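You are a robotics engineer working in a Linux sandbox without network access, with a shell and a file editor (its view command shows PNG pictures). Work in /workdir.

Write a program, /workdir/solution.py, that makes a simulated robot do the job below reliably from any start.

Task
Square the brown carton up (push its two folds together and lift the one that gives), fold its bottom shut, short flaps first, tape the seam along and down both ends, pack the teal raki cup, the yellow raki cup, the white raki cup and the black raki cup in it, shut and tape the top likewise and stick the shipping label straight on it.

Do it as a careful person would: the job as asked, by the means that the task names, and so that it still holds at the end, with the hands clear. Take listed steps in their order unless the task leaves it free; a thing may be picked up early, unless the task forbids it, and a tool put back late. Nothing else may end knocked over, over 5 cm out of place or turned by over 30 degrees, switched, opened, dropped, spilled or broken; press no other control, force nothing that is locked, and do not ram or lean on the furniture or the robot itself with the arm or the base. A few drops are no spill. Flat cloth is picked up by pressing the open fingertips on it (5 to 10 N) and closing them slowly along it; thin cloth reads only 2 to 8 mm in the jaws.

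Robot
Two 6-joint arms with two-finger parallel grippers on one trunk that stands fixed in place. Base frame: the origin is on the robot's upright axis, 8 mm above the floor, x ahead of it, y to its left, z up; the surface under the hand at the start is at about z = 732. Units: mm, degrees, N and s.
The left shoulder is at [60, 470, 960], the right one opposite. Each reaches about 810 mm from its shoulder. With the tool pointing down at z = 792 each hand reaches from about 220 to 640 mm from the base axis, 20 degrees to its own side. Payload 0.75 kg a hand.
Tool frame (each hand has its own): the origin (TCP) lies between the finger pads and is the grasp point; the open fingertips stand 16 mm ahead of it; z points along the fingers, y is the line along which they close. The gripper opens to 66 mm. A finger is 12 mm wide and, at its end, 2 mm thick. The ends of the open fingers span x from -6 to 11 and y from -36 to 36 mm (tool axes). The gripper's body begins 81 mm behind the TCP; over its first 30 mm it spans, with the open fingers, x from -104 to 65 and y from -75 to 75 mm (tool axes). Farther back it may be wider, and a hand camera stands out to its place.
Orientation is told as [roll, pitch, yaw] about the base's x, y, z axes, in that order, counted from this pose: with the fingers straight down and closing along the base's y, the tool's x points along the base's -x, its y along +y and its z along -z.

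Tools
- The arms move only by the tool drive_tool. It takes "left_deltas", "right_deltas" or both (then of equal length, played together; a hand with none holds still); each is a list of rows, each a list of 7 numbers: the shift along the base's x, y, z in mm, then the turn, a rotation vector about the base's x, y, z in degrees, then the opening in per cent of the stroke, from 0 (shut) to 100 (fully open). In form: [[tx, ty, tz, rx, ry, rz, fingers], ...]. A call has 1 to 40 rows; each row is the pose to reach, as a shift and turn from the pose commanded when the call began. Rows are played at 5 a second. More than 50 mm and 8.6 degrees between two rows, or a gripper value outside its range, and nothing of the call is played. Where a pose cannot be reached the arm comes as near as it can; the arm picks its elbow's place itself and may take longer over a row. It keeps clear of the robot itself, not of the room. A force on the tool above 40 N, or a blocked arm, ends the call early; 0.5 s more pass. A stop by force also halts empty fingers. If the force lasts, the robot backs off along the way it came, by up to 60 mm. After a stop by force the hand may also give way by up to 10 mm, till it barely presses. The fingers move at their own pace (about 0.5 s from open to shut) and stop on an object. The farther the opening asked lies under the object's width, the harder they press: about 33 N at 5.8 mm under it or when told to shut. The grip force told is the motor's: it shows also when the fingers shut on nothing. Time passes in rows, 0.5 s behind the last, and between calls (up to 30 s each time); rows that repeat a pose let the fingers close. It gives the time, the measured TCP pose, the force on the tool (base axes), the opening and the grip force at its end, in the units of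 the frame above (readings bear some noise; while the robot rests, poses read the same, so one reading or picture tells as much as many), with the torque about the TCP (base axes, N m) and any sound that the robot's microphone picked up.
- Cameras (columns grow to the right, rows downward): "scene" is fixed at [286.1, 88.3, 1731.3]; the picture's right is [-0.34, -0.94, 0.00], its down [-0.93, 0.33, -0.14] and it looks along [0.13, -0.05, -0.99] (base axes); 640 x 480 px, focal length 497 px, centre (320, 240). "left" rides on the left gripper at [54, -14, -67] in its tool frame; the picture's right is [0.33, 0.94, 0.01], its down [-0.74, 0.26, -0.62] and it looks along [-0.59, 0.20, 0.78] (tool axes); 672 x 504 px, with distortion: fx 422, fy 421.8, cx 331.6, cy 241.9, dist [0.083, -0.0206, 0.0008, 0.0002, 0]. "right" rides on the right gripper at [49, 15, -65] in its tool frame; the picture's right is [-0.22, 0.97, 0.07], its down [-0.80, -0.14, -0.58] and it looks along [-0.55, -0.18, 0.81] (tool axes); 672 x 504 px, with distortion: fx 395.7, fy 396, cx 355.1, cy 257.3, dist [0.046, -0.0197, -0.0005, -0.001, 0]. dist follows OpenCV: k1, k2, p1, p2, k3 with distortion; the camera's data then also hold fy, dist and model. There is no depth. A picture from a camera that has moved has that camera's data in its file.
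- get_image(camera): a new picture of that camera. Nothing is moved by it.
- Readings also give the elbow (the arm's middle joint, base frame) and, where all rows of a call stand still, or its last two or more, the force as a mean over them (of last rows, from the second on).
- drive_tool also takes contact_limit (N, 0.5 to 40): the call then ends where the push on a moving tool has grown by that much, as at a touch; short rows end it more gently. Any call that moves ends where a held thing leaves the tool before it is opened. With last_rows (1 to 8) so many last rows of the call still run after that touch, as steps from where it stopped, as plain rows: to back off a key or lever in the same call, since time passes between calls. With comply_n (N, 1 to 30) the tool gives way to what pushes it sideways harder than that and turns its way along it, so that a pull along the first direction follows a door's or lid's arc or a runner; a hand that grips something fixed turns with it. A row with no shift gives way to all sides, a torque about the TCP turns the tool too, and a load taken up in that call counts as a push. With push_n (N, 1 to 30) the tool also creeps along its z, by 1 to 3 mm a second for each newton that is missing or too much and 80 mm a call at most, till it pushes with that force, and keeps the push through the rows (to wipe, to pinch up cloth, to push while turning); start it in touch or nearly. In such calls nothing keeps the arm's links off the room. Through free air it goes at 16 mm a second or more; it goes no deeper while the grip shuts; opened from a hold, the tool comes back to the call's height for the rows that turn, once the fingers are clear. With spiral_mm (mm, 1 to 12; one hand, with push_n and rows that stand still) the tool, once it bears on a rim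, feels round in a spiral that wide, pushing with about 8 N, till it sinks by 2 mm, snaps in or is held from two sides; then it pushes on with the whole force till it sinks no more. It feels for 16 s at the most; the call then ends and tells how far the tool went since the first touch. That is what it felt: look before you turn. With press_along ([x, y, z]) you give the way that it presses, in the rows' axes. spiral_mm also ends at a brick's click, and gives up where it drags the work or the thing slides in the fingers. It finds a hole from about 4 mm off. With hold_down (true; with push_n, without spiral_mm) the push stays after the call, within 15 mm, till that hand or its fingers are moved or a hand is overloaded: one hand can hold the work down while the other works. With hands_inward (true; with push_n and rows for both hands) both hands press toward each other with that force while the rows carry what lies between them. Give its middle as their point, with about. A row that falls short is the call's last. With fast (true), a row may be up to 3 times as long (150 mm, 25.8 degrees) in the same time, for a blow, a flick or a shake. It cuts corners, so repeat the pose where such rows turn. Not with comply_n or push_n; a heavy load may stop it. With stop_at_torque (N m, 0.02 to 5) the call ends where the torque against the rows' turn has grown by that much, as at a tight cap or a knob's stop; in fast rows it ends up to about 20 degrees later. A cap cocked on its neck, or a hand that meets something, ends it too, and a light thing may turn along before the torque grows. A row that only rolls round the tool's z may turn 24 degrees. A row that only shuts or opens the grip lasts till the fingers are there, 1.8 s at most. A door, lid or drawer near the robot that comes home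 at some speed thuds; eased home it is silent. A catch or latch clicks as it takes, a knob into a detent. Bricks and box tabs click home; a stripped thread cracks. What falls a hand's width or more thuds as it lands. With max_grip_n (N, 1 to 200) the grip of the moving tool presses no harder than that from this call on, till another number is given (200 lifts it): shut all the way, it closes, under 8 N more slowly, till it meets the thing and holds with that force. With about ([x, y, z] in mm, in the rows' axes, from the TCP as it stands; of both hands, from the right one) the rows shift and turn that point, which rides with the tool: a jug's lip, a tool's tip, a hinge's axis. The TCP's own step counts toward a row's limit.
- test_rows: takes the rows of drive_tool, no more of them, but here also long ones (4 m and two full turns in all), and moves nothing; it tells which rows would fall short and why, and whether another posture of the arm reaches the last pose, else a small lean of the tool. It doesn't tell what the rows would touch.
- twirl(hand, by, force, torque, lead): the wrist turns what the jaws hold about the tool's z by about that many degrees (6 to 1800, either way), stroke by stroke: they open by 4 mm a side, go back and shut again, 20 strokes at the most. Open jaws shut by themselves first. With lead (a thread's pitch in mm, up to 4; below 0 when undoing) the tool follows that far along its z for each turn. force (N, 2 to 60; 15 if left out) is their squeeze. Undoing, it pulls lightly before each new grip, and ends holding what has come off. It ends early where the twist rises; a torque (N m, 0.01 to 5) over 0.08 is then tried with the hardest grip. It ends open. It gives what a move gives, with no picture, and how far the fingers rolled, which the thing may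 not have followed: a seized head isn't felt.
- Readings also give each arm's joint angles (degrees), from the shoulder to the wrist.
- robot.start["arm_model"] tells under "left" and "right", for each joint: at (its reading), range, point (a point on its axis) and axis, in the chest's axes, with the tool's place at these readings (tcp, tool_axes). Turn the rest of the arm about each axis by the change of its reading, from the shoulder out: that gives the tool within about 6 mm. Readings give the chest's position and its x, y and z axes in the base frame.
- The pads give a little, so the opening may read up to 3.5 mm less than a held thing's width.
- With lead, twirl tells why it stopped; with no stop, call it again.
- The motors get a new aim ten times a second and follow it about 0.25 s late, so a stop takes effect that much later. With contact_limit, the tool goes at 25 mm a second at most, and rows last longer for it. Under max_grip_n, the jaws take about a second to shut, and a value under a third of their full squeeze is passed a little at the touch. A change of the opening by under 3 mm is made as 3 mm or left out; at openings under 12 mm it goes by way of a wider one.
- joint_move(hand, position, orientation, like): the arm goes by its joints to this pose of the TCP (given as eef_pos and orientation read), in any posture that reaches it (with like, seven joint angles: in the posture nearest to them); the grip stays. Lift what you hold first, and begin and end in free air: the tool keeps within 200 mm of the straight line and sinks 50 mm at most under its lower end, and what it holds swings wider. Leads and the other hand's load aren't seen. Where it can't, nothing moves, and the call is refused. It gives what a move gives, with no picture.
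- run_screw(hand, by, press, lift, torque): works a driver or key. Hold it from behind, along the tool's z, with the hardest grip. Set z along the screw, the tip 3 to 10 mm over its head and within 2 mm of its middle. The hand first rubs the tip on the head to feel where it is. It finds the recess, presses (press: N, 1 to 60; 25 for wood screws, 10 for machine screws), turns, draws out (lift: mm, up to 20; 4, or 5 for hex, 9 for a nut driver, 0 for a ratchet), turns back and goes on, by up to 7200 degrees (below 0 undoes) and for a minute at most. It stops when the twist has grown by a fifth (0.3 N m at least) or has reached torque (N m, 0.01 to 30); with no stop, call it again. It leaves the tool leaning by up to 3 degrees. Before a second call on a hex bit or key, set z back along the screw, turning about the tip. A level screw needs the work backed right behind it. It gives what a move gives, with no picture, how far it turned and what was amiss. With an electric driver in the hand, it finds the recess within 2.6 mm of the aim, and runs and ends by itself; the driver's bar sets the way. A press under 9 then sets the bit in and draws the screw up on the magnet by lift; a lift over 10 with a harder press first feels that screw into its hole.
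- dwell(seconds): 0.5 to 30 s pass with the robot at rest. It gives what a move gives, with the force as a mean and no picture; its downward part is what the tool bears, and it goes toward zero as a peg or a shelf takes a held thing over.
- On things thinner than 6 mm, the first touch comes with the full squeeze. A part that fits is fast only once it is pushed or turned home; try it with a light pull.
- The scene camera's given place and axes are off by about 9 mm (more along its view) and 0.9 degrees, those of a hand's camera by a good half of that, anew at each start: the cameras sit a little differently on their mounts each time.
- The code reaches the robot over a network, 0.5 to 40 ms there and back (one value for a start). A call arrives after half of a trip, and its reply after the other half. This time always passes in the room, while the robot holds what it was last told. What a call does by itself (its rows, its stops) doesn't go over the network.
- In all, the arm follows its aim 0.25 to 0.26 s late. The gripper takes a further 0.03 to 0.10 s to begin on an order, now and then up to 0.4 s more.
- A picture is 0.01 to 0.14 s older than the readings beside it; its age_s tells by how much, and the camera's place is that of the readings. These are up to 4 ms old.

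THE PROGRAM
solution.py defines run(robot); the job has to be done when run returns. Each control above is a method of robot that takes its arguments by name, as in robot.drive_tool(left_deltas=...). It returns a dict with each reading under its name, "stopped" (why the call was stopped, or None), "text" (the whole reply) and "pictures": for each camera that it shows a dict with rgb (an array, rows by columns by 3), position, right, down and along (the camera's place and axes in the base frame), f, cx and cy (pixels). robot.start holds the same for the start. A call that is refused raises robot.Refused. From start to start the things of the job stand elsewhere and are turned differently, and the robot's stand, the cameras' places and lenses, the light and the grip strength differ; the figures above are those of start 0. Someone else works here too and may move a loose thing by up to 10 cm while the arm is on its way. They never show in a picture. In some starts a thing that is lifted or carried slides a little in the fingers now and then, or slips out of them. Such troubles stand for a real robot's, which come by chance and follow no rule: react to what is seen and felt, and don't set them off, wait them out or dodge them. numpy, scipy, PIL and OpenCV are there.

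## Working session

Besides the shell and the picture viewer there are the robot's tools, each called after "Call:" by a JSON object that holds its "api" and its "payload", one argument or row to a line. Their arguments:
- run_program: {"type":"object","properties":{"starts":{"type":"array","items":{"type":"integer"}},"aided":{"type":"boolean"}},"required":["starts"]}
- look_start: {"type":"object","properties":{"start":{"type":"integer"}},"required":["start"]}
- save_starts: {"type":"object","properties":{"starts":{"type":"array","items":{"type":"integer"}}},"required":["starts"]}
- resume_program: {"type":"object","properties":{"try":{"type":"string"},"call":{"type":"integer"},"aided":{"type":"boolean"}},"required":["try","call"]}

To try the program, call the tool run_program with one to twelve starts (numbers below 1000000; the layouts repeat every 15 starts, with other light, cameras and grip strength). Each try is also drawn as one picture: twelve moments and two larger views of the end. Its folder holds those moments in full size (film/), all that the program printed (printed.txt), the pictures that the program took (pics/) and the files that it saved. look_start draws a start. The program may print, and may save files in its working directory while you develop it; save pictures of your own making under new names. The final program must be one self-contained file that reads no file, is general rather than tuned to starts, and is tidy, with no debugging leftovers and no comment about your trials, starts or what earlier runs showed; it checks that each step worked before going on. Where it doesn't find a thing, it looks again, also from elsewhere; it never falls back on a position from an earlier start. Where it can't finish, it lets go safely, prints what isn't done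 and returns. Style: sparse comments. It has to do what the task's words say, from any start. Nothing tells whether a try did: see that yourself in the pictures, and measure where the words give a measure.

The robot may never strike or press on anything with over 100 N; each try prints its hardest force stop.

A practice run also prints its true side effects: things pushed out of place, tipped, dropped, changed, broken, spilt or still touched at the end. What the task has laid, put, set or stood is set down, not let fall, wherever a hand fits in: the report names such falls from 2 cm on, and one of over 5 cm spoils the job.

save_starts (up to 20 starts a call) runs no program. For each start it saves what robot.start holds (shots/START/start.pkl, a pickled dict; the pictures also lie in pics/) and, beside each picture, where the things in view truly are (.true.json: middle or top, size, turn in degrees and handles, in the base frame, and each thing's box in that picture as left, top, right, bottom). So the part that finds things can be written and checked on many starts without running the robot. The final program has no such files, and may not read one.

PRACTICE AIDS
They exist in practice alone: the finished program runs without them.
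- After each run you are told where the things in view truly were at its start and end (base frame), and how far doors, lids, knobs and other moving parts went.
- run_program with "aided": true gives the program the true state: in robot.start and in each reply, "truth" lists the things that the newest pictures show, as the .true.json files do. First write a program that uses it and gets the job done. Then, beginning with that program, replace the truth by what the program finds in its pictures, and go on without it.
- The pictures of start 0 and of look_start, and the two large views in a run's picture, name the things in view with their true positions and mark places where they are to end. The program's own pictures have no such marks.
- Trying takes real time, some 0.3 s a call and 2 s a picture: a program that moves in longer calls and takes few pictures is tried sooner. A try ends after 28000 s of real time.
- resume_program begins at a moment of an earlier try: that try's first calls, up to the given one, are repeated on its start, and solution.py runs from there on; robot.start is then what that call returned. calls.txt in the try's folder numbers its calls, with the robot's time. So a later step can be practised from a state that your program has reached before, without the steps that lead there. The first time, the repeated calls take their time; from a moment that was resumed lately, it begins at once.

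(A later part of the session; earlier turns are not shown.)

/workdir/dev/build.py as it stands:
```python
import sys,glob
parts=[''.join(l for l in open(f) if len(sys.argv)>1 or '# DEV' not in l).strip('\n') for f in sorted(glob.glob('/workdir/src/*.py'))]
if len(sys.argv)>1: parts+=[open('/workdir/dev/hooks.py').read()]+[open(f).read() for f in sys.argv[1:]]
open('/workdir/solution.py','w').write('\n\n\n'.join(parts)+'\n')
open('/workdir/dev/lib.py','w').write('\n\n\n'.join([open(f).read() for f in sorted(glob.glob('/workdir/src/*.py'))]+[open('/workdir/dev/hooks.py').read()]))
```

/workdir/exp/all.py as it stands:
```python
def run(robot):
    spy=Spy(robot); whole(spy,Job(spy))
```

```bash
cd /workdir && sed -n 1,350p src/80_job.py
```

```text
# ----------------------------------------------------------------- the job

# Where on the table both arms can do each kind of work (x, y, heading); taping: the bottom, the top.
FOLDING, PACKING, TAPING = (385, 70, -100), (350, -5, -105), ((392, 78, -135), (417, 78, -134))
LYING = (420, 70, -112)
QUARTERS = ((-1, 1), (1, 1), (-1, -1), (1, -1))
FLAT_EDGE = rectangle(-95, -117, 235, 117, 6)[::4]
ON_CARTON = ("carton", "table", "arm")


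def raising(lying, spot, slant):
    """The poses of a hand that comes to the lying carton's flap (three), bends it up and stands the carton on the spot."""
    start, angles = place(*origin(lying.pose)[:2], spot[2, 3], heading(lying.pose)), np.linspace(90, 0, 7)
    way = tipping(start, spot, angles, lying.foot, np.interp(angles, [0, 20, 45, 80], [20, 25, 15, 0]))
    way = lip_pinch(lying.but(pose=way), slant, np.minimum(55 - angles, 0))
    return np.r_[shift(0, 0, vec(25, -10, 0)) @ lip_pinch(lying, slant, 0, 35, vec(60, 45, 0)),
                 way, shift(0, 0, -16) @ way[-1:]]


def down_to(spots, tilt=0):
    """The ways of a cup down to spots on the table."""
    return [shift(0, 0, vec(56, 13, 2)) @ tumbled(*spot, yaw, tilt) for spot in spots for yaw in range(0, 360, 30)]


def cup_holds(cup, grip):
    """The ways of a hand down to that grip, in the cup's frame; a standing cup can be taken from any side."""
    up = cup[2, :3]
    return {yaw: shift(np.outer([60, 0], up)) @ turn(2, yaw) @ grip for yaw in range(0, 360, 20 if abs(up[2]) > 0.5 else 360)}


def sliding(carton, goal, slant):
    """The poses of a hand that comes to the standing carton's flap (three) and slides the carton to the goal."""
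    way = lip_pinch(carton.but(pose=between(carton.pose, goal, 6)), slant, carton.folds[BACK])
    return np.r_[lip_pinch(carton, slant, carton.folds[BACK], 0, vec(70, 45, 0)), way]


class Job(Bench):
    def attempt(self, step, *details):
        """Does a step; after a mishap it lets go, looks how things are now and takes the step up from there."""
        for tries in range(4):
            try:
                if tries and self.carton:
                    self.take_stock()
                return step(*details)
            except (Failed, self.robot.Refused) as failure:
                retried(self, failure)  # DEV
                self.let_go()
                if tries == 3:
                    raise

    def let_go(self):
        """Puts down what the hands still hold and takes them clear."""
        for arm in self.arms:
            if arm.held and arm.held != "label" and arm.width < 1.5:
                self.lost.append(arm.held)
                self.things[arm.held] = shift(*origin(arm.pose)[:2], self.table)
                arm.hold(None)
            with suppress(Failed, self.robot.Refused):
                self.back_off(arm)
        for arm in self.arms[::-1]:
            with suppress(Failed, self.robot.Refused):
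                if arm.held == "gun":
                    self.lay_gun(self.things["gun"])
                elif arm.held in CUPS:
                    self.set_cup(arm, self.cup_way(arm, down_to(self.free_spots(arm.held, arm), tilt_of(self.things[arm.held]))))
                if not arm.held:
                    self.rest(arm)

    def take_stock(self):
        self.see_carton()
        while self.lost:
            name = self.lost[-1]
            over_carton = self.carton.sealed and norm((self.things[name] - self.carton.pose)[:2, 3]) < 180
            if not (name in CUPS and over_carton and self.spot_packed(name)):
                self.seek(name)
            self.lost.pop()

    def station(self, spot):
        return place(spot[0], spot[1], self.table, spot[2])

    def flat_at(self, spots):
        return place(spots[..., 0], spots[..., 1], self.table, spots[..., 2])

    def flat_spot(self):
        return np.r_[origin(self.carton.base)[:2], wrap(heading(self.carton.base) + 110) - 110]

    def slid(self, base, shear):
        """While it opens, the carton is pushed on to where the right hand can reach over it."""
        excess = np.clip(norm((origin(base) - self.right.shoulder)[:2]) - 680, 0, 150)
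        return base @ shift(np.interp(shear, [26, 72], [0, excess]), 0, 0)

    def squaring(self, base, shear=FLAT):
        """The outermost poses of the left and of the right hand while they open the carton."""
        half, end = self.slid(base, 42), self.slid(base, 90)
        return ([left_fold(base, 12, 70), left_fold(base, 12), left_fold(end), left_fold(end, 20, 25)],
                [right_fold(base, shear, gap=15, up=70), right_fold(base, shear, gap=15), right_fold(half, 42, 30),
                 right_fold(end, 90, 35, 10), right_fold(end, 145, 42, 10)])

    def squaring_spot(self):
        """The nearest spot for the flat carton where it can be opened and stood up."""
        here = self.flat_spot()
        spots = grid(np.arange(380, 481, 15), np.arange(100, 341, 20), np.arange(-130, -87, 7)).reshape(-1, 3)
        rated = []
        for spot in np.vstack([here, spots]):
            base, loose = self.flat_at(spot), ON_CARTON + CUPS + ("gun",)
            ease = gap_to(self.obstacles(loose), at(base, FLAT_EDGE)).min() - 10
            works = list(zip(self.arms, self.squaring(base), (0, STROKE)))
            works += [(self.left, raising(Carton.lying(self.slid(base, 90), 90), self.station(FOLDING), 35), 30)]
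            for arm, poses, opening in works:
                if ease > 0:
                    ease = min(ease, self.rate(arm, poses, opening, loose)[0])
            cramped = gap_to(self.room["gun"], at(base, rectangle(-260, -65, -95, 65, 30))).min() < 0
            effort = norm((spot - here) * [1, 1, 2])
            rated.append((min(ease, 10) - 3 * cramped - 3 * (effort > 0) - effort / 100, spot))
        self.robot.log('squaring', here, rated[0][0], max(rated, key=lambda r: r[0]))  # DEV
        return max(rated, key=lambda r: r[0])[1]

    def flat_way(self, goal, ignore):
        """Spots by which the flat carton gets to the goal."""
        here = self.flat_spot()
        detours = here + (goal - here) * self.random.uniform(0, 1, (400, 3)) + self.random.normal(0, [45, 45, 0], (400, 3))
        boxes = self.obstacles(ON_CARTON + ignore)
        for wanted in (25, 15, 5):
            nodes = route(here, goal, detours, vec(1, 1, 2.5),
                          lambda spots: gap_to(boxes, at(self.flat_at(spots), FLAT_EDGE)).min(-1), wanted)
            if nodes is not None:
                return np.vstack([here] + [np.linspace(a, b, int(norm((b - a) * [1, 1, 2.5]) / 15) + 2)[1:]
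                                           for a, b in zip(nodes, nodes[1:])])
        raise Failed("the flat carton is hemmed in")

    def make_room(self):
        goal = self.squaring_spot()
        way = self.flat_at(self.flat_way(goal, CUPS + ("gun",)))
        busy = [box(base, [-105, -127, 0], [245, 127, 100]) for base in way]
        busy += [box(way[-1], [-250, -60, 0], [340, 60, 100]), box(self.station(PACKING), [-115, -95, 0], [115, 95, 100])]
        busy += [box(self.station(spot), [-210, -110, 0], [130, 130, 100]) for spot in (FOLDING, *TAPING)]
        for name in sorted(CUPS, key=lambda name: self.things[name][1, 3]):
            cup = self.things[name]
            if tilt_of(cup) or gap_to(busy, origin(cup)) < CUP_RADIUS or not self.packable(cup, CUPS):
                self.park_cup(name, busy)
        if (gap_to(busy, at(self.things["gun"], GUN_SHAPE[:, :3])) < GUN_SHAPE[:, 3]).any():
            self.park_gun(busy)
        self.drag(goal)

    # The cups

    def packable(self, foot, ignore):
        holds = foot @ turn(2, np.arange(0, 360, 60))[:, None] @ shift(0, 0, vec(0, 90)) @ cup_pinch(1, 15)
        return any(self.rate(arm, poses, 30, ON_CARTON + ignore, (0,))[0] > 12 for poses in holds for arm in self.arms)

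    def free_spots(self, name, arm, busy=(), count=2):
        """Spots near a cup where it is out of the way and can be taken again."""
        spots = level(self.table, (430, 80), (170, 540), 20).reshape(-1, 3)
        spots = spots[norm((spots - arm.shoulder)[:, :2]) < 600]
        worth = self.spare(spots + 25 * Z, busy, (name,)).clip(None, 60) - 0.08 * norm(spots - origin(self.things[name]))
        chosen = []
        for spot in spots[np.argsort(-worth)]:
            if all(norm(spot - other) > 15 * count for other in chosen) and self.packable(shift(spot), (name,)):
                chosen.append(spot)
                if len(chosen) == count:
                    break
        return chosen

    def park_cup(self, name, busy):
        self.right_cup(name)
        arm = self.nearest_arm(origin(self.things[name]))
        ways = down_to(self.free_spots(name, arm, busy))
        self.take_cup(name, [(arm, cup_pinch(1, tilt), ways) for tilt in (15, 25, 35)])
        self.set_cup(arm, self.cup_way(arm, ways))

    def right_cup(self, name):
        """Stands a fallen cup up, by a quarter turn at a time; one that points the wrong way is laid anew first."""
        for _ in range(6):
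            tilt = tilt_of(self.things[name])
            if tilt == 0:
                return
            arm = self.nearest_arm(origin(self.things[name]))
            spots = self.free_spots(name, arm, count=5)
            plans = [(arm, grip, down_to(spots)) for grip in CUP_RIGHTING]
            if tilt == 180 or max(self.cup_ease(name, *plan) for plan in plans) < 3:
                ways = [way for way in down_to(spots, 90)
                        if any(self.rate(arm, way @ grip, STROKE, (name, "arm"), (0,))[0] > 6 for grip in CUP_RIGHTING)]
                slants = (135,) if tilt == 180 else (90, 110, 70, 125)
                plans = [(arm, cup_clasp(slant, roll), ways) for slant in slants for roll in (0, 180)]
            _, ways = self.take_cup(name, plans, STROKE)
            self.set_cup(arm, self.cup_way(arm, ways))
            self.seek(name)
        raise Failed(f"the {name} cup does not stand up")

    def cup_ease(self, name, arm, grip, ways, opening=STROKE):
        picks = [self.things[name] @ poses for poses in cup_holds(self.things[name], grip).values()]
        return min(8, *(max([self.rate(arm, poses, opening, (name, "arm"), (0,))[0] for poses in choices], default=-99)
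                        for choices in (picks, [way @ grip for way in ways])))

    def take_cup(self, name, plans, opening=30):
        """Lifts a cup by the easiest of the plans (arm, grip, ways down to its new place); returns its arm and ways."""
        arm, grip, ways = max(plans, key=lambda plan: self.cup_ease(name, *plan, opening))
        self.rest(self.other(arm))
        yaw = self.approach(name, arm, cup_holds(self.things[name], grip), opening)
        pose = self.things[name] @ turn(2, yaw) @ grip
        self.move(arm.to([shift(0, 0, 30) @ pose, pose]), step=6)
        self.grasp(arm, name + " cup", opening - 28, opening - 10, 22)
        arm.hold(name, grip, CUP_SHAPE)
        del self.room[name]
        self.move(arm.to(shift(0, 0, 40) @ pose), step=8)
        return arm, ways

    def cup_way(self, arm, ways):
        return ways[self.reach(arm, {k: way @ arm.grip for k, way in enumerate(ways)}, 0, ("table", "carton"), (0,), 4)]

    def set_cup(self, arm, way):
        name, poses = arm.held, way @ arm.grip
        self.move(arm.to(poses[1:-1]), step=10)
        self.move(arm.to(poses[-1]), step=3)
        if arm.width < 1.5:
            raise Failed(f"the {name} cup has slipped")
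        arm.hold(None)
        self.put(name, way[-1] if tilt_of(way[-1]) else shift(origin(way[-1])))
        self.open(arm, min(arm.width + 18, STROKE))
        self.move(arm.to(poses[-2::-1]), step=10)

    def berth(self, u, w):
        """The roomiest place for a cup in one quarter of the carton."""
        places = grid(u * np.arange(22, 41, 3), w * np.arange(21, 37, 3)).reshape(-1, 2)
        return max(places, key=lambda place: min(self.elbow_room(place), 58) - 0.1 * norm(place - [34 * u, 30 * w]))

    def pack(self, name):
        self.set_up(PACKING)
        if name in self.berths:
            return
        self.right_cup(name)
        berth = max((self.berth(*quarter) for quarter in QUARTERS), key=lambda berth: min(self.elbow_room(berth), 55))
        grip = cup_pinch(np.sign(berth.prod()), 15)
        arm, _ = self.take_cup(name, [(arm, grip, [cup_berth(self.carton, berth)]) for arm in self.arms[::-1]])
        self.set_cup(arm, self.close_in(lambda carton: self.cup_way(arm, [cup_berth(carton, berth)]), [arm]))
        seen = self.spot(name, [self.picture(arm)], level(self.table + 2 * CARD, origin(self.things[name])[:2], (60, 60)), 15)
        del self.room[name]
        self.robot.log('packed', berth, cuplog(self, name, self.carton.pose))  # DEV
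        if seen:
            self.berths[name] = at(inv(self.carton.pose), origin(self.things[name]))
        elif not self.spot_packed(name):
            self.lost.append(name)
            raise Failed(f"the {name} cup is not in the carton")

    # The tape gun

    def park_gun(self, busy):
        spots = grid(np.arange(280, 461, 20), np.arange(300, 641, 20), [self.table + GUN_LIES], np.arange(-30, 61, 10))
        poses = place(*spots.reshape(-1, 4).T)
        spare = (self.spare(at(poses, GUN_SHAPE[3:, :3]), busy, ("gun",)) - GUN_SHAPE[3:, 3]).min(1)
        spare = np.minimum(spare, gap_to(busy, at(poses, [-50, 0, 0])) - 18)
        worth = spare.clip(None, 20) - 0.05 * np.array([distance(pose, self.things["gun"]) for pose in poses])
        for pose in poses[np.argsort(-worth)]:
            if self.rate(self.left, pose @ GUN_HOLDS[57], 50, ("gun", "arm"), (0,))[0] > 8:
                self.take_gun()
                return self.lay_gun(pose)
        raise Failed("there is no room for the tape gun")

    def take_gun(self):
        arm = self.left
        pitch = self.approach("gun", arm, GUN_HOLDS, 50)
        grip = self.things["gun"] @ GUN_HOLDS[pitch][1]
        self.move(arm.to([shift(0, 0, 45) @ grip, grip]), step=8)
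        self.grasp(arm, "tape gun", 17, 26)
        del self.room["gun"]
        self.carry_gun(gun_grip(45, 0, 40))
        self.move(arm.to(shift(0, 0, 2 * pitch + 10) @ grip), step=6)

    def carry_gun(self, grip):
        self.left.hold("gun", grip, GUN_SHAPE, 4, GUN_MIDDLE)

    def lay_gun(self, pose):
        arm = self.left
        ways = [shift(0, 0, vec(2 * (pitch - 49), 1)) @ pose @ hold for pitch, hold in GUN_HOLDS.items()]
        touching = ("table", "carton", "leaflet")
        way = max(ways, key=lambda way: min(self.rate(arm, way, 0, touching, (0,))[0], 5))
        self.reach(arm, way, 0, touching, (0,), 4)
        for height in (20, 14, 8, 4, 0):
            self.move(arm.to(shift(0, 0, height) @ way[1]), step=4)
            if (arm.pose - arm.target)[2, 3] > 4:
                break
        self.robot.log('laid', height, arm.force)  # DEV
        arm.hold(None)
        self.put("gun", pose)
        self.open(arm, 50)
        self.move(arm.to(way[0]), step=10)

    def return_gun(self):
        free = (gap_to(self.room["carton"], at(self.gun_home, GUN_SHAPE[:, :3])) > GUN_SHAPE[:, 3]).all()
        self.seek("gun")
        if free and distance(self.things["gun"], self.gun_home) > 30:
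            self.take_gun()
            self.lay_gun(self.gun_home)

    # The carton

    def drag(self, goal):
        """Slides the flat carton to the goal under two fingertips."""
        dots = grid([-60, 0, 70, 140, 200], [-80, 0, 80], [9]).reshape(-1, 3)
        apart, lopsided = norm(dots[:, None] - dots), norm((dots[:, None] + dots) / 2 - dots.mean(0))
        for _ in range(8):
            if norm((self.flat_spot() - goal) * [1, 1, 2.5]) < 15:
                return
            way = self.flat_at(self.flat_way(goal, ()))
            poses = {arm: dab(arm, np.swapaxes(at(way, dots), 0, 1)) for arm in self.arms}
            free, shapes = (apart > 150)[..., None], []
            for arm, axis in zip(self.arms, (1, 0)):
                q = np.expand_dims(arm.ik(poses[arm], 1), axis)
                free = free & (arm.margin(q) > 4) & (self.clearance(arm, q, 0, ON_CARTON) > 8)
                shapes.append(arm.shape(q, 0))
            count = np.cumprod(free & (shape_gap(*shapes) > 20), 2).sum(2)
            pair = np.unravel_index((count + apart / 200 - lopsided / 40).argmax(), count.shape)
            self.robot.log('drag', self.flat_spot(), goal, dots[list(pair)].ravel(), count[pair], len(way))  # DEV
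            if count[pair] < 2:
                break
            slides = {arm: poses[arm][k, :count[pair]] for arm, k in zip(self.arms, pair)}
            for arm, slide in slides.items():
                self.reach(arm, np.r_[shift(0, 0, 45) @ slide[:1], slide], 0, ON_CARTON)
            self.move(*[arm.to(shift(0, 0, 12) @ slide[0]) for arm, slide in slides.items()], step=10)
            self.move(*[arm.to(slide[0], push=-5 * Z) for arm, slide in slides.items()], step=3)
            self.move(*[arm.to(slide[1:], push=2 * unit(np.diff(at(slide, TIP), axis=0)) - 5 * Z)
                        for arm, slide in slides.items()], step=8)
            rep(self, 'dragged')  # DEV
            self.move(*[arm.to([arm.target, shift(0, 0, 45) @ arm.target]) for arm in self.arms], step=10)
            self.put_carton(Carton.lying(way[count[pair] - 1], FLAT))
            self.see_carton()
        raise Failed("the flat carton does not go where it can be opened")

    def fingertips(self):
        """Where each hand's lower fingertip is."""
        return [min(at(arm.pose, TIP + np.outer([-1, 1], Y) * arm.width / 2), key=lambda tip: tip[2])
                for arm in self.arms]

    def squeeze(self, base, shear, force, up):
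        """Pushes the folds together, the right one as high as it is at that shear. Tells how far apart they are."""
        push = force * along(base, [cos(0.42 * shear), 0, sin(0.42 * shear)])
        base = self.slid(base, shear)
        self.move(self.left.to(left_fold(base), push=push * [1, 1, 0] - 2 * Z * (shear < 30)),
                  self.right.to(right_fold(base, shear, np.interp(shear, [26, 56], [20, 35]), up=up), push=-push), step=3)
        return norm(np.subtract(*self.fingertips()))

    def crack(self, base, height):
        """Opens the flat carton a little. Returns the right hand's offset in height, or None if it does not give.

        It gives only to fingertips right on the lines of its folds, so their heights are taken from the table.
        """
        left, right = self.arms
        self.move(left.to(left_fold(base, 18, 15)), right.to(right_fold(base, 0, up=12)), step=8)
        self.move(left.to(left_fold(base, 18, -2), push=-2 * Z), right.to(right_fold(base, 0, up=-7), push=-2 * Z), step=2)
        wanted = self.fingertips()[1][2] + height
```

```bash
cd /workdir && sed -n 351,700p src/80_job.py; cat dev/sim.py
```

```text
        up, miss = wanted - base[2, 3] - 12, 0
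        for _ in range(6):
            up += 0.85 * miss
            self.move(right.to(right_fold(base, FLAT, up=up)), step=2)
            miss = wanted - self.fingertips()[1][2]
            if miss < 0.4:
                break
        self.move(left.to(left_fold(base, up=-1), push=3 * base[:3, 0] - 2 * Z), step=2)
        flat = self.squeeze(base, FLAT, 5, up)
        if abs(flat - LENGTH - WIDTH) > 7:
            raise Failed("the fingertips missed the carton's folds")
        hardest = min(13, left.strength(base[:3, 0]), right.strength(base[:3, 0]))
        for shear, force in ((7, 8), (11, hardest - 1), (15, hardest), (20, 9), (26, 8)):
            span = self.squeeze(base, shear, force, up)
        self.robot.log('crack', np.r_[wanted - base[2, 3], miss, hardest, flat, flat - span], self.robot.box()[1])  # DEV
        if span < flat - 3.5:
            return up
        self.squeeze(base, 10, 6, up)
        for force in (4, 0):
            self.squeeze(base @ shift(-9, 0, 0), 4, force, up)
        self.move(left.to(left_fold(base, 18, 2)), right.to(right_fold(base, 4, up=up)), step=3)
        return None

    def square(self):
        def plan(carton):
            for arm, poses, opening in zip(self.arms, self.squaring(carton.base, carton.shear), (0, STROKE)):
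                self.reach(arm, poses, opening, ON_CARTON)

        left, right = self.arms
        if self.carton.shear == FLAT:
            self.make_room()
        self.close_in(plan, self.arms)
        base, high = self.carton.base @ shift(9, 0, 0), -3
        if self.carton.shear == FLAT:
            tries = (self.crack(base, height) for height in (7.9, 8.7, 7.1))
            high = next((high for high in tries if high is not None), None)
        if high is None:
            raise Failed("the flat carton does not give")
        self.guesses += [Carton.lying(self.slid(base, 60), shear) for shear in (25, 50, 80)]
        for shear, force in ((32, 7), (42, 5.5), (56, 4), (72, 3.5)):
            self.squeeze(base, max(shear, self.carton.shear), force if shear > self.carton.shear + 25 else 2, high)
        base = self.slid(base, 90)
        for shear in (80, 88, 95):
            self.move(left.to(left_fold(base, up=shear - 73), push=2 * base[:3, 0]),
                      right.to(right_fold(base, shear, 35, 10, up=high), push=along(base, [-3, 0, -6])), step=5)
        self.move(left.to([left_fold(base, 25, 25), left_fold(base, 170, 170)]), step=12)
        arc = [right_fold(base, shear, 42, 10, up=high) for shear in np.linspace(95, 141, 6)]
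        for _ in range(5):
            self.move(right.to(arc[1:], push=along(base, [-1, 0, -6])), step=7)
            self.move(right.to(arc[-2::-1], push=-4 * Z), step=7)
        self.move(right.to([right_fold(base, shear, 38, 10, up=high + up) for shear, up in ((90, 2), (84, 2), (82, 40))]), step=4)
        self.put_carton(Carton.lying(base, 89), *self.guesses)
        self.see_carton()

    def lead(self, ways, spot):
        """Takes the carton to the spot by its open back flap, along the easiest of ways(carton)."""
        def plan(carton):
            options = ways(carton)
            return options[self.reach(arm, options, 30, ("carton", "arm"))]

        arm = self.left
        self.rest(self.right)
        way = self.close_in(plan, [arm])
        self.move(arm.to(way[1:3]), step=7)
        self.grasp(arm, "carton's flap", 1.2, 6)
        self.put_carton(self.standing(spot), self.carton)
        self.move(arm.to(way[3:-1]), step=7)
        self.move(arm.to(way[-1]), step=3)
        rep(self, 'down', arm)  # DEV
        self.open(arm, 24)
        self.move(arm.to(way[-1] @ shift(0, 0, -60)), step=10)
        self.see_carton()

    def standing(self, spot):
        return self.carton.but(pose=self.station(spot) @ shift(0, 0, self.carton.foot))

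    def set_up(self, spot):
        """Has the carton stand square on the spot with its mouth up, however it is now."""
        for _ in range(6):
            mouth, goal = self.carton.pose[2, 2], self.standing(spot).pose
            if mouth < -0.5:
                self.lay_down()
            elif mouth < 0.5 and self.carton.shear < 75:
                self.square()
            elif mouth < 0.5:
                self.lead(lambda carton: {a: raising(carton, self.station(spot), a) for a in (30, 40, 15, 0)}, spot)
            elif distance(self.carton.pose, goal) > 40:
                self.lead(lambda carton: {a: sliding(carton, goal, a) for a in (30, 15, 45)}, spot)
            else:
                return
        raise Failed("the carton does not stand where it should")

    def lay_down(self):
        """Tips the carton from its open flaps on to its side, between both hands."""
        def plan(carton):
            here = place(*origin(carton.pose)[:2], self.table, heading(carton.pose))
            way = tipping(here, self.station(LYING), np.linspace(180, 90, 7), carton.foot, 0)
            way = carton.but(pose=np.r_[way[[0, 0, 0]], shift(0, 0, 15) @ way, way[[-1, -1]]])
            gaps = np.r_[25, 8, np.zeros(9), 20]
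            holds = {left: {around: clasp(way, around, gaps) for around in (10, -10, -30)},
                     right: {a: pivot(way, *a, gaps) for a in itertools.product((45, 35), (30, 40, 50))}}
            return way, {arm: options[self.reach(arm, options, 50 * (arm is left), ("carton", "arm"))]
                         for arm, options in holds.items()}

        left, right = self.arms
        way, ways = self.close_in(plan, self.arms)
        self.put_carton(way.but(pose=way.pose[-1]), self.carton)
        self.move(*[arm.to(ways[arm][1:3]) for arm in self.arms], step=5)
        self.move(*[arm.to(ways[arm][2:-1], push=-6 * arm.sign * way.pose[2:-1, :3, 0]) for arm in self.arms], step=6)
        self.move(*[arm.to(ways[arm][-2:]) for arm in self.arms], step=5)
        self.see_carton()

    def turn_over(self):
        if not self.carton.sealed:
            STATE['top'] = True  # DEV
            self.put_carton(Carton(self.carton.pose @ turn(0, 180), 90, sealed=True))
        self.set_up(PACKING)

    def shut(self):
        if self.carton.folds[FRONT] < 30:
            self.set_up(FOLDING)
            self.crease_short_flaps()
            self.hold_short_flaps()
        if self.carton.folds[BACK] < 30:
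            self.fold_long_flaps()
        if self.carton.folds[BACK] < 30:
            raise Failed("the flaps do not stay folded")

    def crease_short_flaps(self):
        def plan(carton):
            for arm, side in hands:
                poses = [shift(0, 0, 60) @ short_push(carton, side, 0, 10)]
                self.reach(arm, poses + [short_push(carton, side, fold) for fold in (0, 45, 102)], 22, ("carton", "arm"), (0,))

        def bend(folds, force=0, gap=0):
            shapes = [(carton.but(shear=np.interp(fold, [10, 35], [carton.shear, 90])), fold) for fold in folds]
            self.move(*[arm.to([short_push(shape, side, fold, gap) for shape, fold in shapes],
                               push=[-force * min(1, fold / 40) * shape.flap(side, fold)[:3, 2] for shape, fold in shapes])
                        for arm, side in hands], step=5)

        hands = list(zip(self.arms, (LEFT, RIGHT)))
        self.close_in(plan, self.arms)
        carton = self.carton
        self.put_carton(carton.but(shear=89, folds=CREASED), carton)
        bend([0], gap=7)
        for folds in ([0, 15, 30, 45, 60, 75, 90, 102], [80, 102]):
            bend(folds, 3)
            bend([80, 55])
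        bend([50], gap=15)
        self.see_carton()
        if self.carton.folds[LEFT] < 30:
            raise Failed("the short flaps do not bend")

    def hold_short_flaps(self):
        """Ends with the left hand on both of them."""
        def plan(carton):
            spans = [short_span(carton, fold) for fold in (56, 70, 85, 100)]
            holds = [short_hold(carton, fold) for fold in (56, 70, 85, 96)]
            self.reach(right, [short_hold(carton, 56, 15)] + holds, 60, ("carton", "arm"))
            self.reach(left, [shift(-40 * carton.pose[:3, 0]) @ short_span(carton, 56, 30)] + spans, STROKE, ("carton", "arm"))
            return carton, spans, holds

        left, right = self.arms
        carton, spans, holds = self.close_in(plan, self.arms)
        self.move(right.to(holds, push=-4 * Z), step=4)
        self.move(left.to(short_span(carton, 56, 8)), step=8)
        self.move(left.to(spans, push=-2 * Z), step=4)
        self.move(left.to(spans[-1], push=-10 * Z))
        self.move(right.to(shift(along(carton.pose, [60, 0, 40])) @ right.target), step=10)
        rep(self, 'span')  # DEV
        self.put_carton(*[carton.but(folds=(0, a, 0, b)) for a, b in itertools.product((100, 56), repeat=2)])
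        self.see_carton([right])
        self.guesses.append(carton)
        if self.carton.folds[[LEFT, RIGHT]].min() < 90:
            raise Failed("a short flap has sprung up")

    def fold_long_flaps(self):
        """Folds them over the short flaps, and by them turns the carton to where it is taped."""
        def take(arm, folds):
            side, fold = sides[arm], carton.folds[sides[arm]]
            folds = np.maximum(folds, fold)
            slants[arm] = self.reach(arm, {slant: np.r_[
                long_pinch(carton, side, fold, slant, vec(70, 0)), long_pinch(carton, side, folds, slant),
                long_pinch(turning, side, 44, slant), long_pinch(turned, side, ends[arm], slant)]
                for slant in (55, 48, 42, 62, 35)}, 30, ("carton", "arm"))
            self.move(arm.to(long_pinch(carton, side, fold, slants[arm])), step=7)
            self.grasp(arm, "long flap", 1.2, 6)
            bend(arm, carton, folds)

        def leg(arm, shape, folds):
            poses = long_pinch(shape, sides[arm], np.array(folds), slants[arm])
            twist = -np.clip(6 * np.array(folds), 0, 200)[..., None] * shape.wall(sides[arm])[..., :3, 0]
            return arm.to(poses, push=np.c_[np.tile(-2 * Z, (len(poses), 1)), twist])

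        def bend(arm, shape, folds):
            self.move(leg(arm, shape, folds), step=6)

        def release(arm, fold):
            self.move(arm.to(arm.target))
            self.open(arm, 20)
            self.move(arm.to(long_pinch(turned, sides[arm], fold, slants[arm], 70)), step=10)

        left, right = self.arms
        carton, turned = self.carton, self.standing(TAPING[self.carton.sealed])
        turning = carton.but(pose=shift(0, 0, vec(5, 5, 5, 5, 5, 0)) @ between(carton.pose, turned.pose, 6))
        sides, slants = {left: BACK, right: FRONT}, {}
        ends = {left: vec(47, 52), right: vec(60, 75, 88)}
        take(right, [10, 20, 30, 38])
        if left.push.any():
            self.move(left.to(shift(0, 0, 100) @ left.target), step=6)
            self.move(left.to(shift(along(carton.pose, [-80, 0, 40])) @ left.target))
        self.put_carton(*[shape.but(folds=folds) for folds in (HALF_SHUT, CREASED) for shape in (carton, turned)])
        take(left, [10, 20, 32, 44])
        self.move(*[leg(arm, turning, [44] * 6) for arm in self.arms], step=7)
        rep(self, 'turned')  # DEV
        bend(right, turned, [*ends[right], 65, 42])
        release(right, 42)
        bend(left, turned, ends[left])
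        self.put_carton(*[turned.but(shear=90, folds=folds) for folds in (SHUT, HALF_SHUT, CREASED)])
        seam = seam_of(turned)
        self.reach(right, [press(seam, -40, 5, h, 0, 55) for h in (85, 0)], STROKE, ("carton", "arm"))
        self.move(right.to(press(seam, -40, 5, 36, 0, 55), push=-4 * Z), step=5)
        release(left, 52)
        self.press_shut(seam, -40, 0, 55)
        self.move(right.to(press(seam, -40, 0, 70, 0, 55)), step=6)
        self.see_carton()

    def press_shut(self, seam, s, stagger, pitch):
        """The right hand comes down on both long flaps, then draws its fingertips straight toward the seam."""
        for across, force in ((62, 10), (52, 11), (43, 13), (35, 15), (28, 18)):
            pose = press(seam, s, 0, 0, atan2(stagger, across), pitch)
            self.move(self.right.to(pose, norm([stagger, across]), -force * Z), step=5)
        rep(self, 'pressed', self.right)  # DEV

    def tape(self):
        def roll(*way, step=3):
            s, h, lean, forward, up = np.vstack(way).T
            poses, force = gun_on(seam, s, h, lean) @ grip, along(seam, vec(forward, 0, up))
            twist = np.cross(at(seam, vec(s, 0, h)) - origin(poses), force)
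            self.move(left.to(poses, push=np.c_[force, twist]), step=step)
            rollerlog(self, f'{s[-1]} {h[-1]} {lean[-1]}', at(inv(seam) @ left.pose @ inv(grip), ROLLER))  # DEV
            return self.heard

        def plan(carton):
            self.reach(right, press(seam_of(carton), 42, 0, vec(85, 0), 19, 48), STROKE, ("carton", "arm"), (0,))

        left, right = self.arms
        self.rest(right)
        self.take_gun()
        seam, grip = seam_of(self.carton), gun_grip(45, 0, 40)
        whole_way = np.vstack([TAPE_READY, TAPE_UP, TAPE_ON])
        self.reach(left, gun_on(seam, *whole_way.T[:3]) @ grip, 0, ("carton", "arm"), (0,), 4)
        gun = at(left.target @ inv(grip), [150, 0, -29])
        views = [self.look(right, gun, along(seam, eye)) for eye in ([210, -210, 60], [40, -280, 80])]
        grip, fit = find_grip(self.picture(left), views, left.pose)
        self.robot.log('grip', gfmt(grip), round(fit, 2), self.robot.truth and gfmt(true_grip(self)))  # DEV
        if fit < 1.1:
            raise Failed("the tape gun sits badly in the hand")
        self.carry_gun(grip)
        self.move(left.to(shift(60 * seam[:3, 1]) @ left.target), step=8)
        self.close_in(plan, [right])
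        seam = seam_of(self.carton)
        self.press_shut(seam, 42, 21, 48)
        roll(TAPE_READY, step=8)
        if not any("rip" in roll([-110, h, -31, 4.5, 0]) for h in range(-39, -20, 3)):
            raise Failed("the tape does not stick")
        self.put_carton(self.carton, self.carton.but(folds=TAPED))
        roll(TAPE_UP)
        self.move(right.to([press(seam, 48, 0, 25, 35, 48), press(seam, 30, -62, 35, 45, 42)]), step=8)
        self.move(right.to(press(seam, -10, -60, 20, 55, 35), 0), step=12)
        self.move(right.to(press(seam, -10, -60, 0, 55, 35), push=-18 * Z), step=5)
        rep(self, 'side', right)  # DEV
        roll(TAPE_ON, step=4)
        for lean in range(60, 19, -5):
            if "snap" in roll([110, -32, lean, -3, 0]):
                break
        roll(TAPE_OFF, step=6)
        self.move(right.to(press(seam, -10, -60, 70, 55, 35)), step=6)
        self.lay_gun(self.things["gun"])
        views = self.see_carton()
        STATE['red'] = []; taped(views, self.carton); self.robot.log('red', STATE['red'])  # DEV
        done = taped(views, self.carton)
        self.put_carton(self.carton.but(folds=TAPED if done else SHUT))
        if not done:
            raise Failed("the tape does not lie all along the seam")

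    # The label

    def take_label(self):
        arm = self.right
        self.rest(self.left)
        holds = {(pitch, askew): label_pinch(*LABEL_PEEL.T, pitch, askew) for askew in (0, 15, 25) for pitch in (20, 27, 34)}
        pitch, askew = self.approach("label", arm, holds, 24, (0, 180))
        way = self.things["label"] @ holds[pitch, askew]
        self.move(arm.to(way[1:3]), step=5)
        self.open(arm, 0, max_grip_n=200)
        self.move(arm.to(way[3:]), step=5)
        arm.hold("label", balls=LABEL_SHAPE)
        lablog(self, f'peeled {pitch} {askew}')  # DEV
        return askew

    def stick_label(self):
        def pressing(spot, s, aside, h, pitch):
            return spot @ pointing(vec(s, aside, h + 6 * cos(pitch)), -90, pitch)

        def press_at(s, aside):
            self.move(left.to(pressing(spot, s, aside, 12, pitch)), step=10)
            self.move(left.to(pressing(spot, s, aside, 0, pitch), push=-5 * Z), step=3)

        def lift(h):
            self.move(left.to(shift(0, 0, h) @ left.target), step=6)

        left, right = self.arms
        askew = self.take_label()
        spots = {aside: seam_of(self.carton) @ shift(0, aside, 0) for aside in (-31, 31)}
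        way = label_pinch(*np.r_[LABEL_LAY, LABEL_LEAVE].T, askew)
        spot = spots[self.reach(right, {k: spot @ way for k, spot in spots.items()}, 0, ("carton",), step=4)]
        lablog(self, 'over', spot)  # DEV
        self.look(left, origin(spot) + 60 * Z, 240 * Z + 30 * spot[:3, 0])  # DEV
        self.move(right.to(spot @ label_pinch(*LABEL_LAY.T, askew)), step=4)
        pitch = self.reach(left, {pitch: pressing(spot, 25, 0, vec(50, 0), pitch) for pitch in (72, 60)}, 0, ("carton", "arm"))
        press_at(25, 0)
        lablog(self, 'pressed', spot)  # DEV
        self.open(right, 8)
        right.hold(None)
        self.move(right.to(spot @ label_pinch(*LABEL_LEAVE.T, askew)), step=4)
        lift(12)
        self.rest(right)
        for s, aside in ((0, 0), (42, 24), (42, -24), (-42, -24), (-42, 24)):
            press_at(s, aside)
            lift(12)
        lift(50)
        lablog(self, 'done', spot)  # DEV
        self.look(left, origin(spot), 280 * Z)  # DEV
        self.look(left, origin(spot), vec(-90, 100, 280))  # DEV
# offline: whole job with a robot that follows exactly, stubbed vision and optional random mishaps
from data import *
import traceback,random
class Ideal(FakeRobot):
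    fresh={}; n=0; p=0; last={'clock':0}; loud=False
    class Refused(Exception): pass
    def box(s): return np.eye(4),0
    def log(s,*a):
        if a[0] in('RETRY','FAILED') or s.loud: print('  ',s.n,*a)
    def pic(s,*a): pass
    def dump(s): pass
    def __getattr__(s,n):
        def call(**k):
            s.n+=1; return dict(stopped='mishap' if n=='drive_tool' and random.random()<s.p else None,text='')
        return call
class Dry(Job):
    def take(m,r): m.heard='rip snap'; return r
    def play(m,paths,**k):
        for a,p in paths.items():
            a.q=p[-1][0]; a.width=p[-1][1] or (a.width if a.held else 4)
        Job.play(m,paths,**k)
    def grasp(m,a,what,lo,hi,f=200): m.open(a,0); a.width=(lo+hi)/2
    def picture(m,a): return None
    def find(m,name,*a): return m.things[name],.5
    def crack(m,base,h):
        m.move(m.left.to(left_fold(base)),m.right.to(right_fold(base,2))); return 0
    def choose(m,a,options,o,ig=(),rolls=(0,180)):
        try: k,q=Job.choose(m,a,options,o,ig,rolls)
        except Failed: print('  NO',a.name,{k:why(m,a,p,o,ig,rolls) for k,p in list(options.items())[:8]}); raise
        w=why(m,a,options[k],o,ig,rolls)
        if int(w[:3])<m.tight: print('  tight',a.name,'/'.join(f.name for f in traceback.extract_stack()[-5:-2]),k,w)
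        return k,q
    tight=4
def stub():
    lib.cuplog=lib.rep=lib.lablog=lib.rollerlog=lib.off=lib.coff=lambda *a:0
    lib.fit_carton=lambda v,b,g,*a:(g[0],.95); lib.agreement=lambda *a:.9; lib.taped=lambda *a:True
    lib.find_grip=lambda *a:(gun_grip(40,0,35),1.7)
def why(m,a,p,o=24,ig=(),rolls=(0,180)):
    p=np.reshape(p,(-1,4,4)); e,q0=m.rate(a,p,o,ig,rolls)
    if e>12: return '%3d     '%e
    if a.fk(q0)[:3,0]@p[0][:3,0]<0: p=p@turn(2,180)
    q=a.ik(p,np.sign(q0[4])); sh=a.shape(q,o); g={n:(gap_to(b,sh[0])-sh[1]).min(-1) for n,b in m.room.items() if n not in ig}; n=min(g,key=lambda n:g[n].min())
    mg=np.minimum(q-LIMITS[:,0],LIMITS[:,1]-q)
    return '%3d%-5s'%(max(e,-99),n[:3]+str(g[n].argmin()) if g[n].min()<e+3 else 'j%d@%d'%(mg.min(0).argmin(),mg.min(1).argmin()) if mg.min()<e+3 else 'sg%d'%np.abs(q[:,4]).argmin())
def dry(run,call=None):
    m=state(run,call,Dry); m.robot=Ideal(); stub(); return m
def dry_layout(s):
    stub(); lf,T,bare=pickle.load(open(f'/workdir/dev/ck/d{s}.pkl','rb')); m=Dry(Ideal()); m.table=truez(T); m.put_table(m.table,lf,300); m.put_carton(true_carton(T).but(shear=FLAT,folds=[0]*4))
    for a in m.arms: a.goal=a.q=REST; a.anchored=True
    for n in('gun','label')+CUPS: m.put(n,true_pose(T,n))
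    m.gun_home=m.things['gun']
    m.bare=ndimage.binary_closing(bare|(gap_to(m.obstacles(("table","leaflet","trunk","label")),MAP+(m.table+5)*Z)<25),iterations=4); return m
if __name__=='__main__':
    for s in eval(sys.argv[1]):
        t=time.time(); random.seed(s); m=dry_layout(s%15); m.robot.p=float(sys.argv[2]) if len(sys.argv)>2 else 0
        if m.robot.p: lib.retried=lambda m,e: 'mishap' in str(e) or retried(m,e); m.tight=0
        try: whole(m.robot,m,'square')
        except Exception: print(traceback.format_exc()[-420:])
        print('layout',s,m.robot.n,'calls',round(time.time()-t),'s',flush=True)
```

```bash
cd /workdir && nproc && free -g | head -2 && python dev/build.py exp/all.py && cd dev && (for r in 'range(0,15,3)' 'range(1,15,3)' 'range(2,15,3)'; do OMP_NUM_THREADS=1 timeout 560 python sim.py "$r" > "/tmp/sim_$r.txt" 2>&1 & done; wait; cat /tmp/sim_range*.txt)
```

```text
2
               total        used        free      shared  buff/cache   available
Mem:               3           0           3           0           0           3
layout 0 417 calls 49 s
layout 3 391 calls 44 s
  tight left take_gun/approach/come 49   3j5@1 
  tight left take_gun/approach/come 49   3j5@1 
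layout 6 401 calls 46 s
  tight left take_gun/approach/come 75   2tru1 
  tight left attempt/tape/lay_gun 0   2tru1 
  tight left take_gun/approach/come 75   2tru1 
  tight left attempt/tape/lay_gun 0   2tru1 
layout 9 378 calls 44 s
layout 12 378 calls 44 s
layout 1 380 calls 54 s
layout 4 369 calls 48 s
layout 7 402 calls 49 s
layout 10 381 calls 45 s
layout 13 389 calls 43 s
layout 2 424 calls 46 s
  tight left guarded/attempt/tape 0   3lea18
layout 5 414 calls 46 s
layout 8 399 calls 42 s
layout 11 417 calls 51 s
  tight left take_gun/approach/come 75   0j5@0 
  tight left attempt/tape/lay_gun 0   0j5@0 
  tight left take_gun/approach/come 75   0j5@0 
  tight left attempt/tape/lay_gun 0   0j5@0 
layout 14 399 calls 45 s
```

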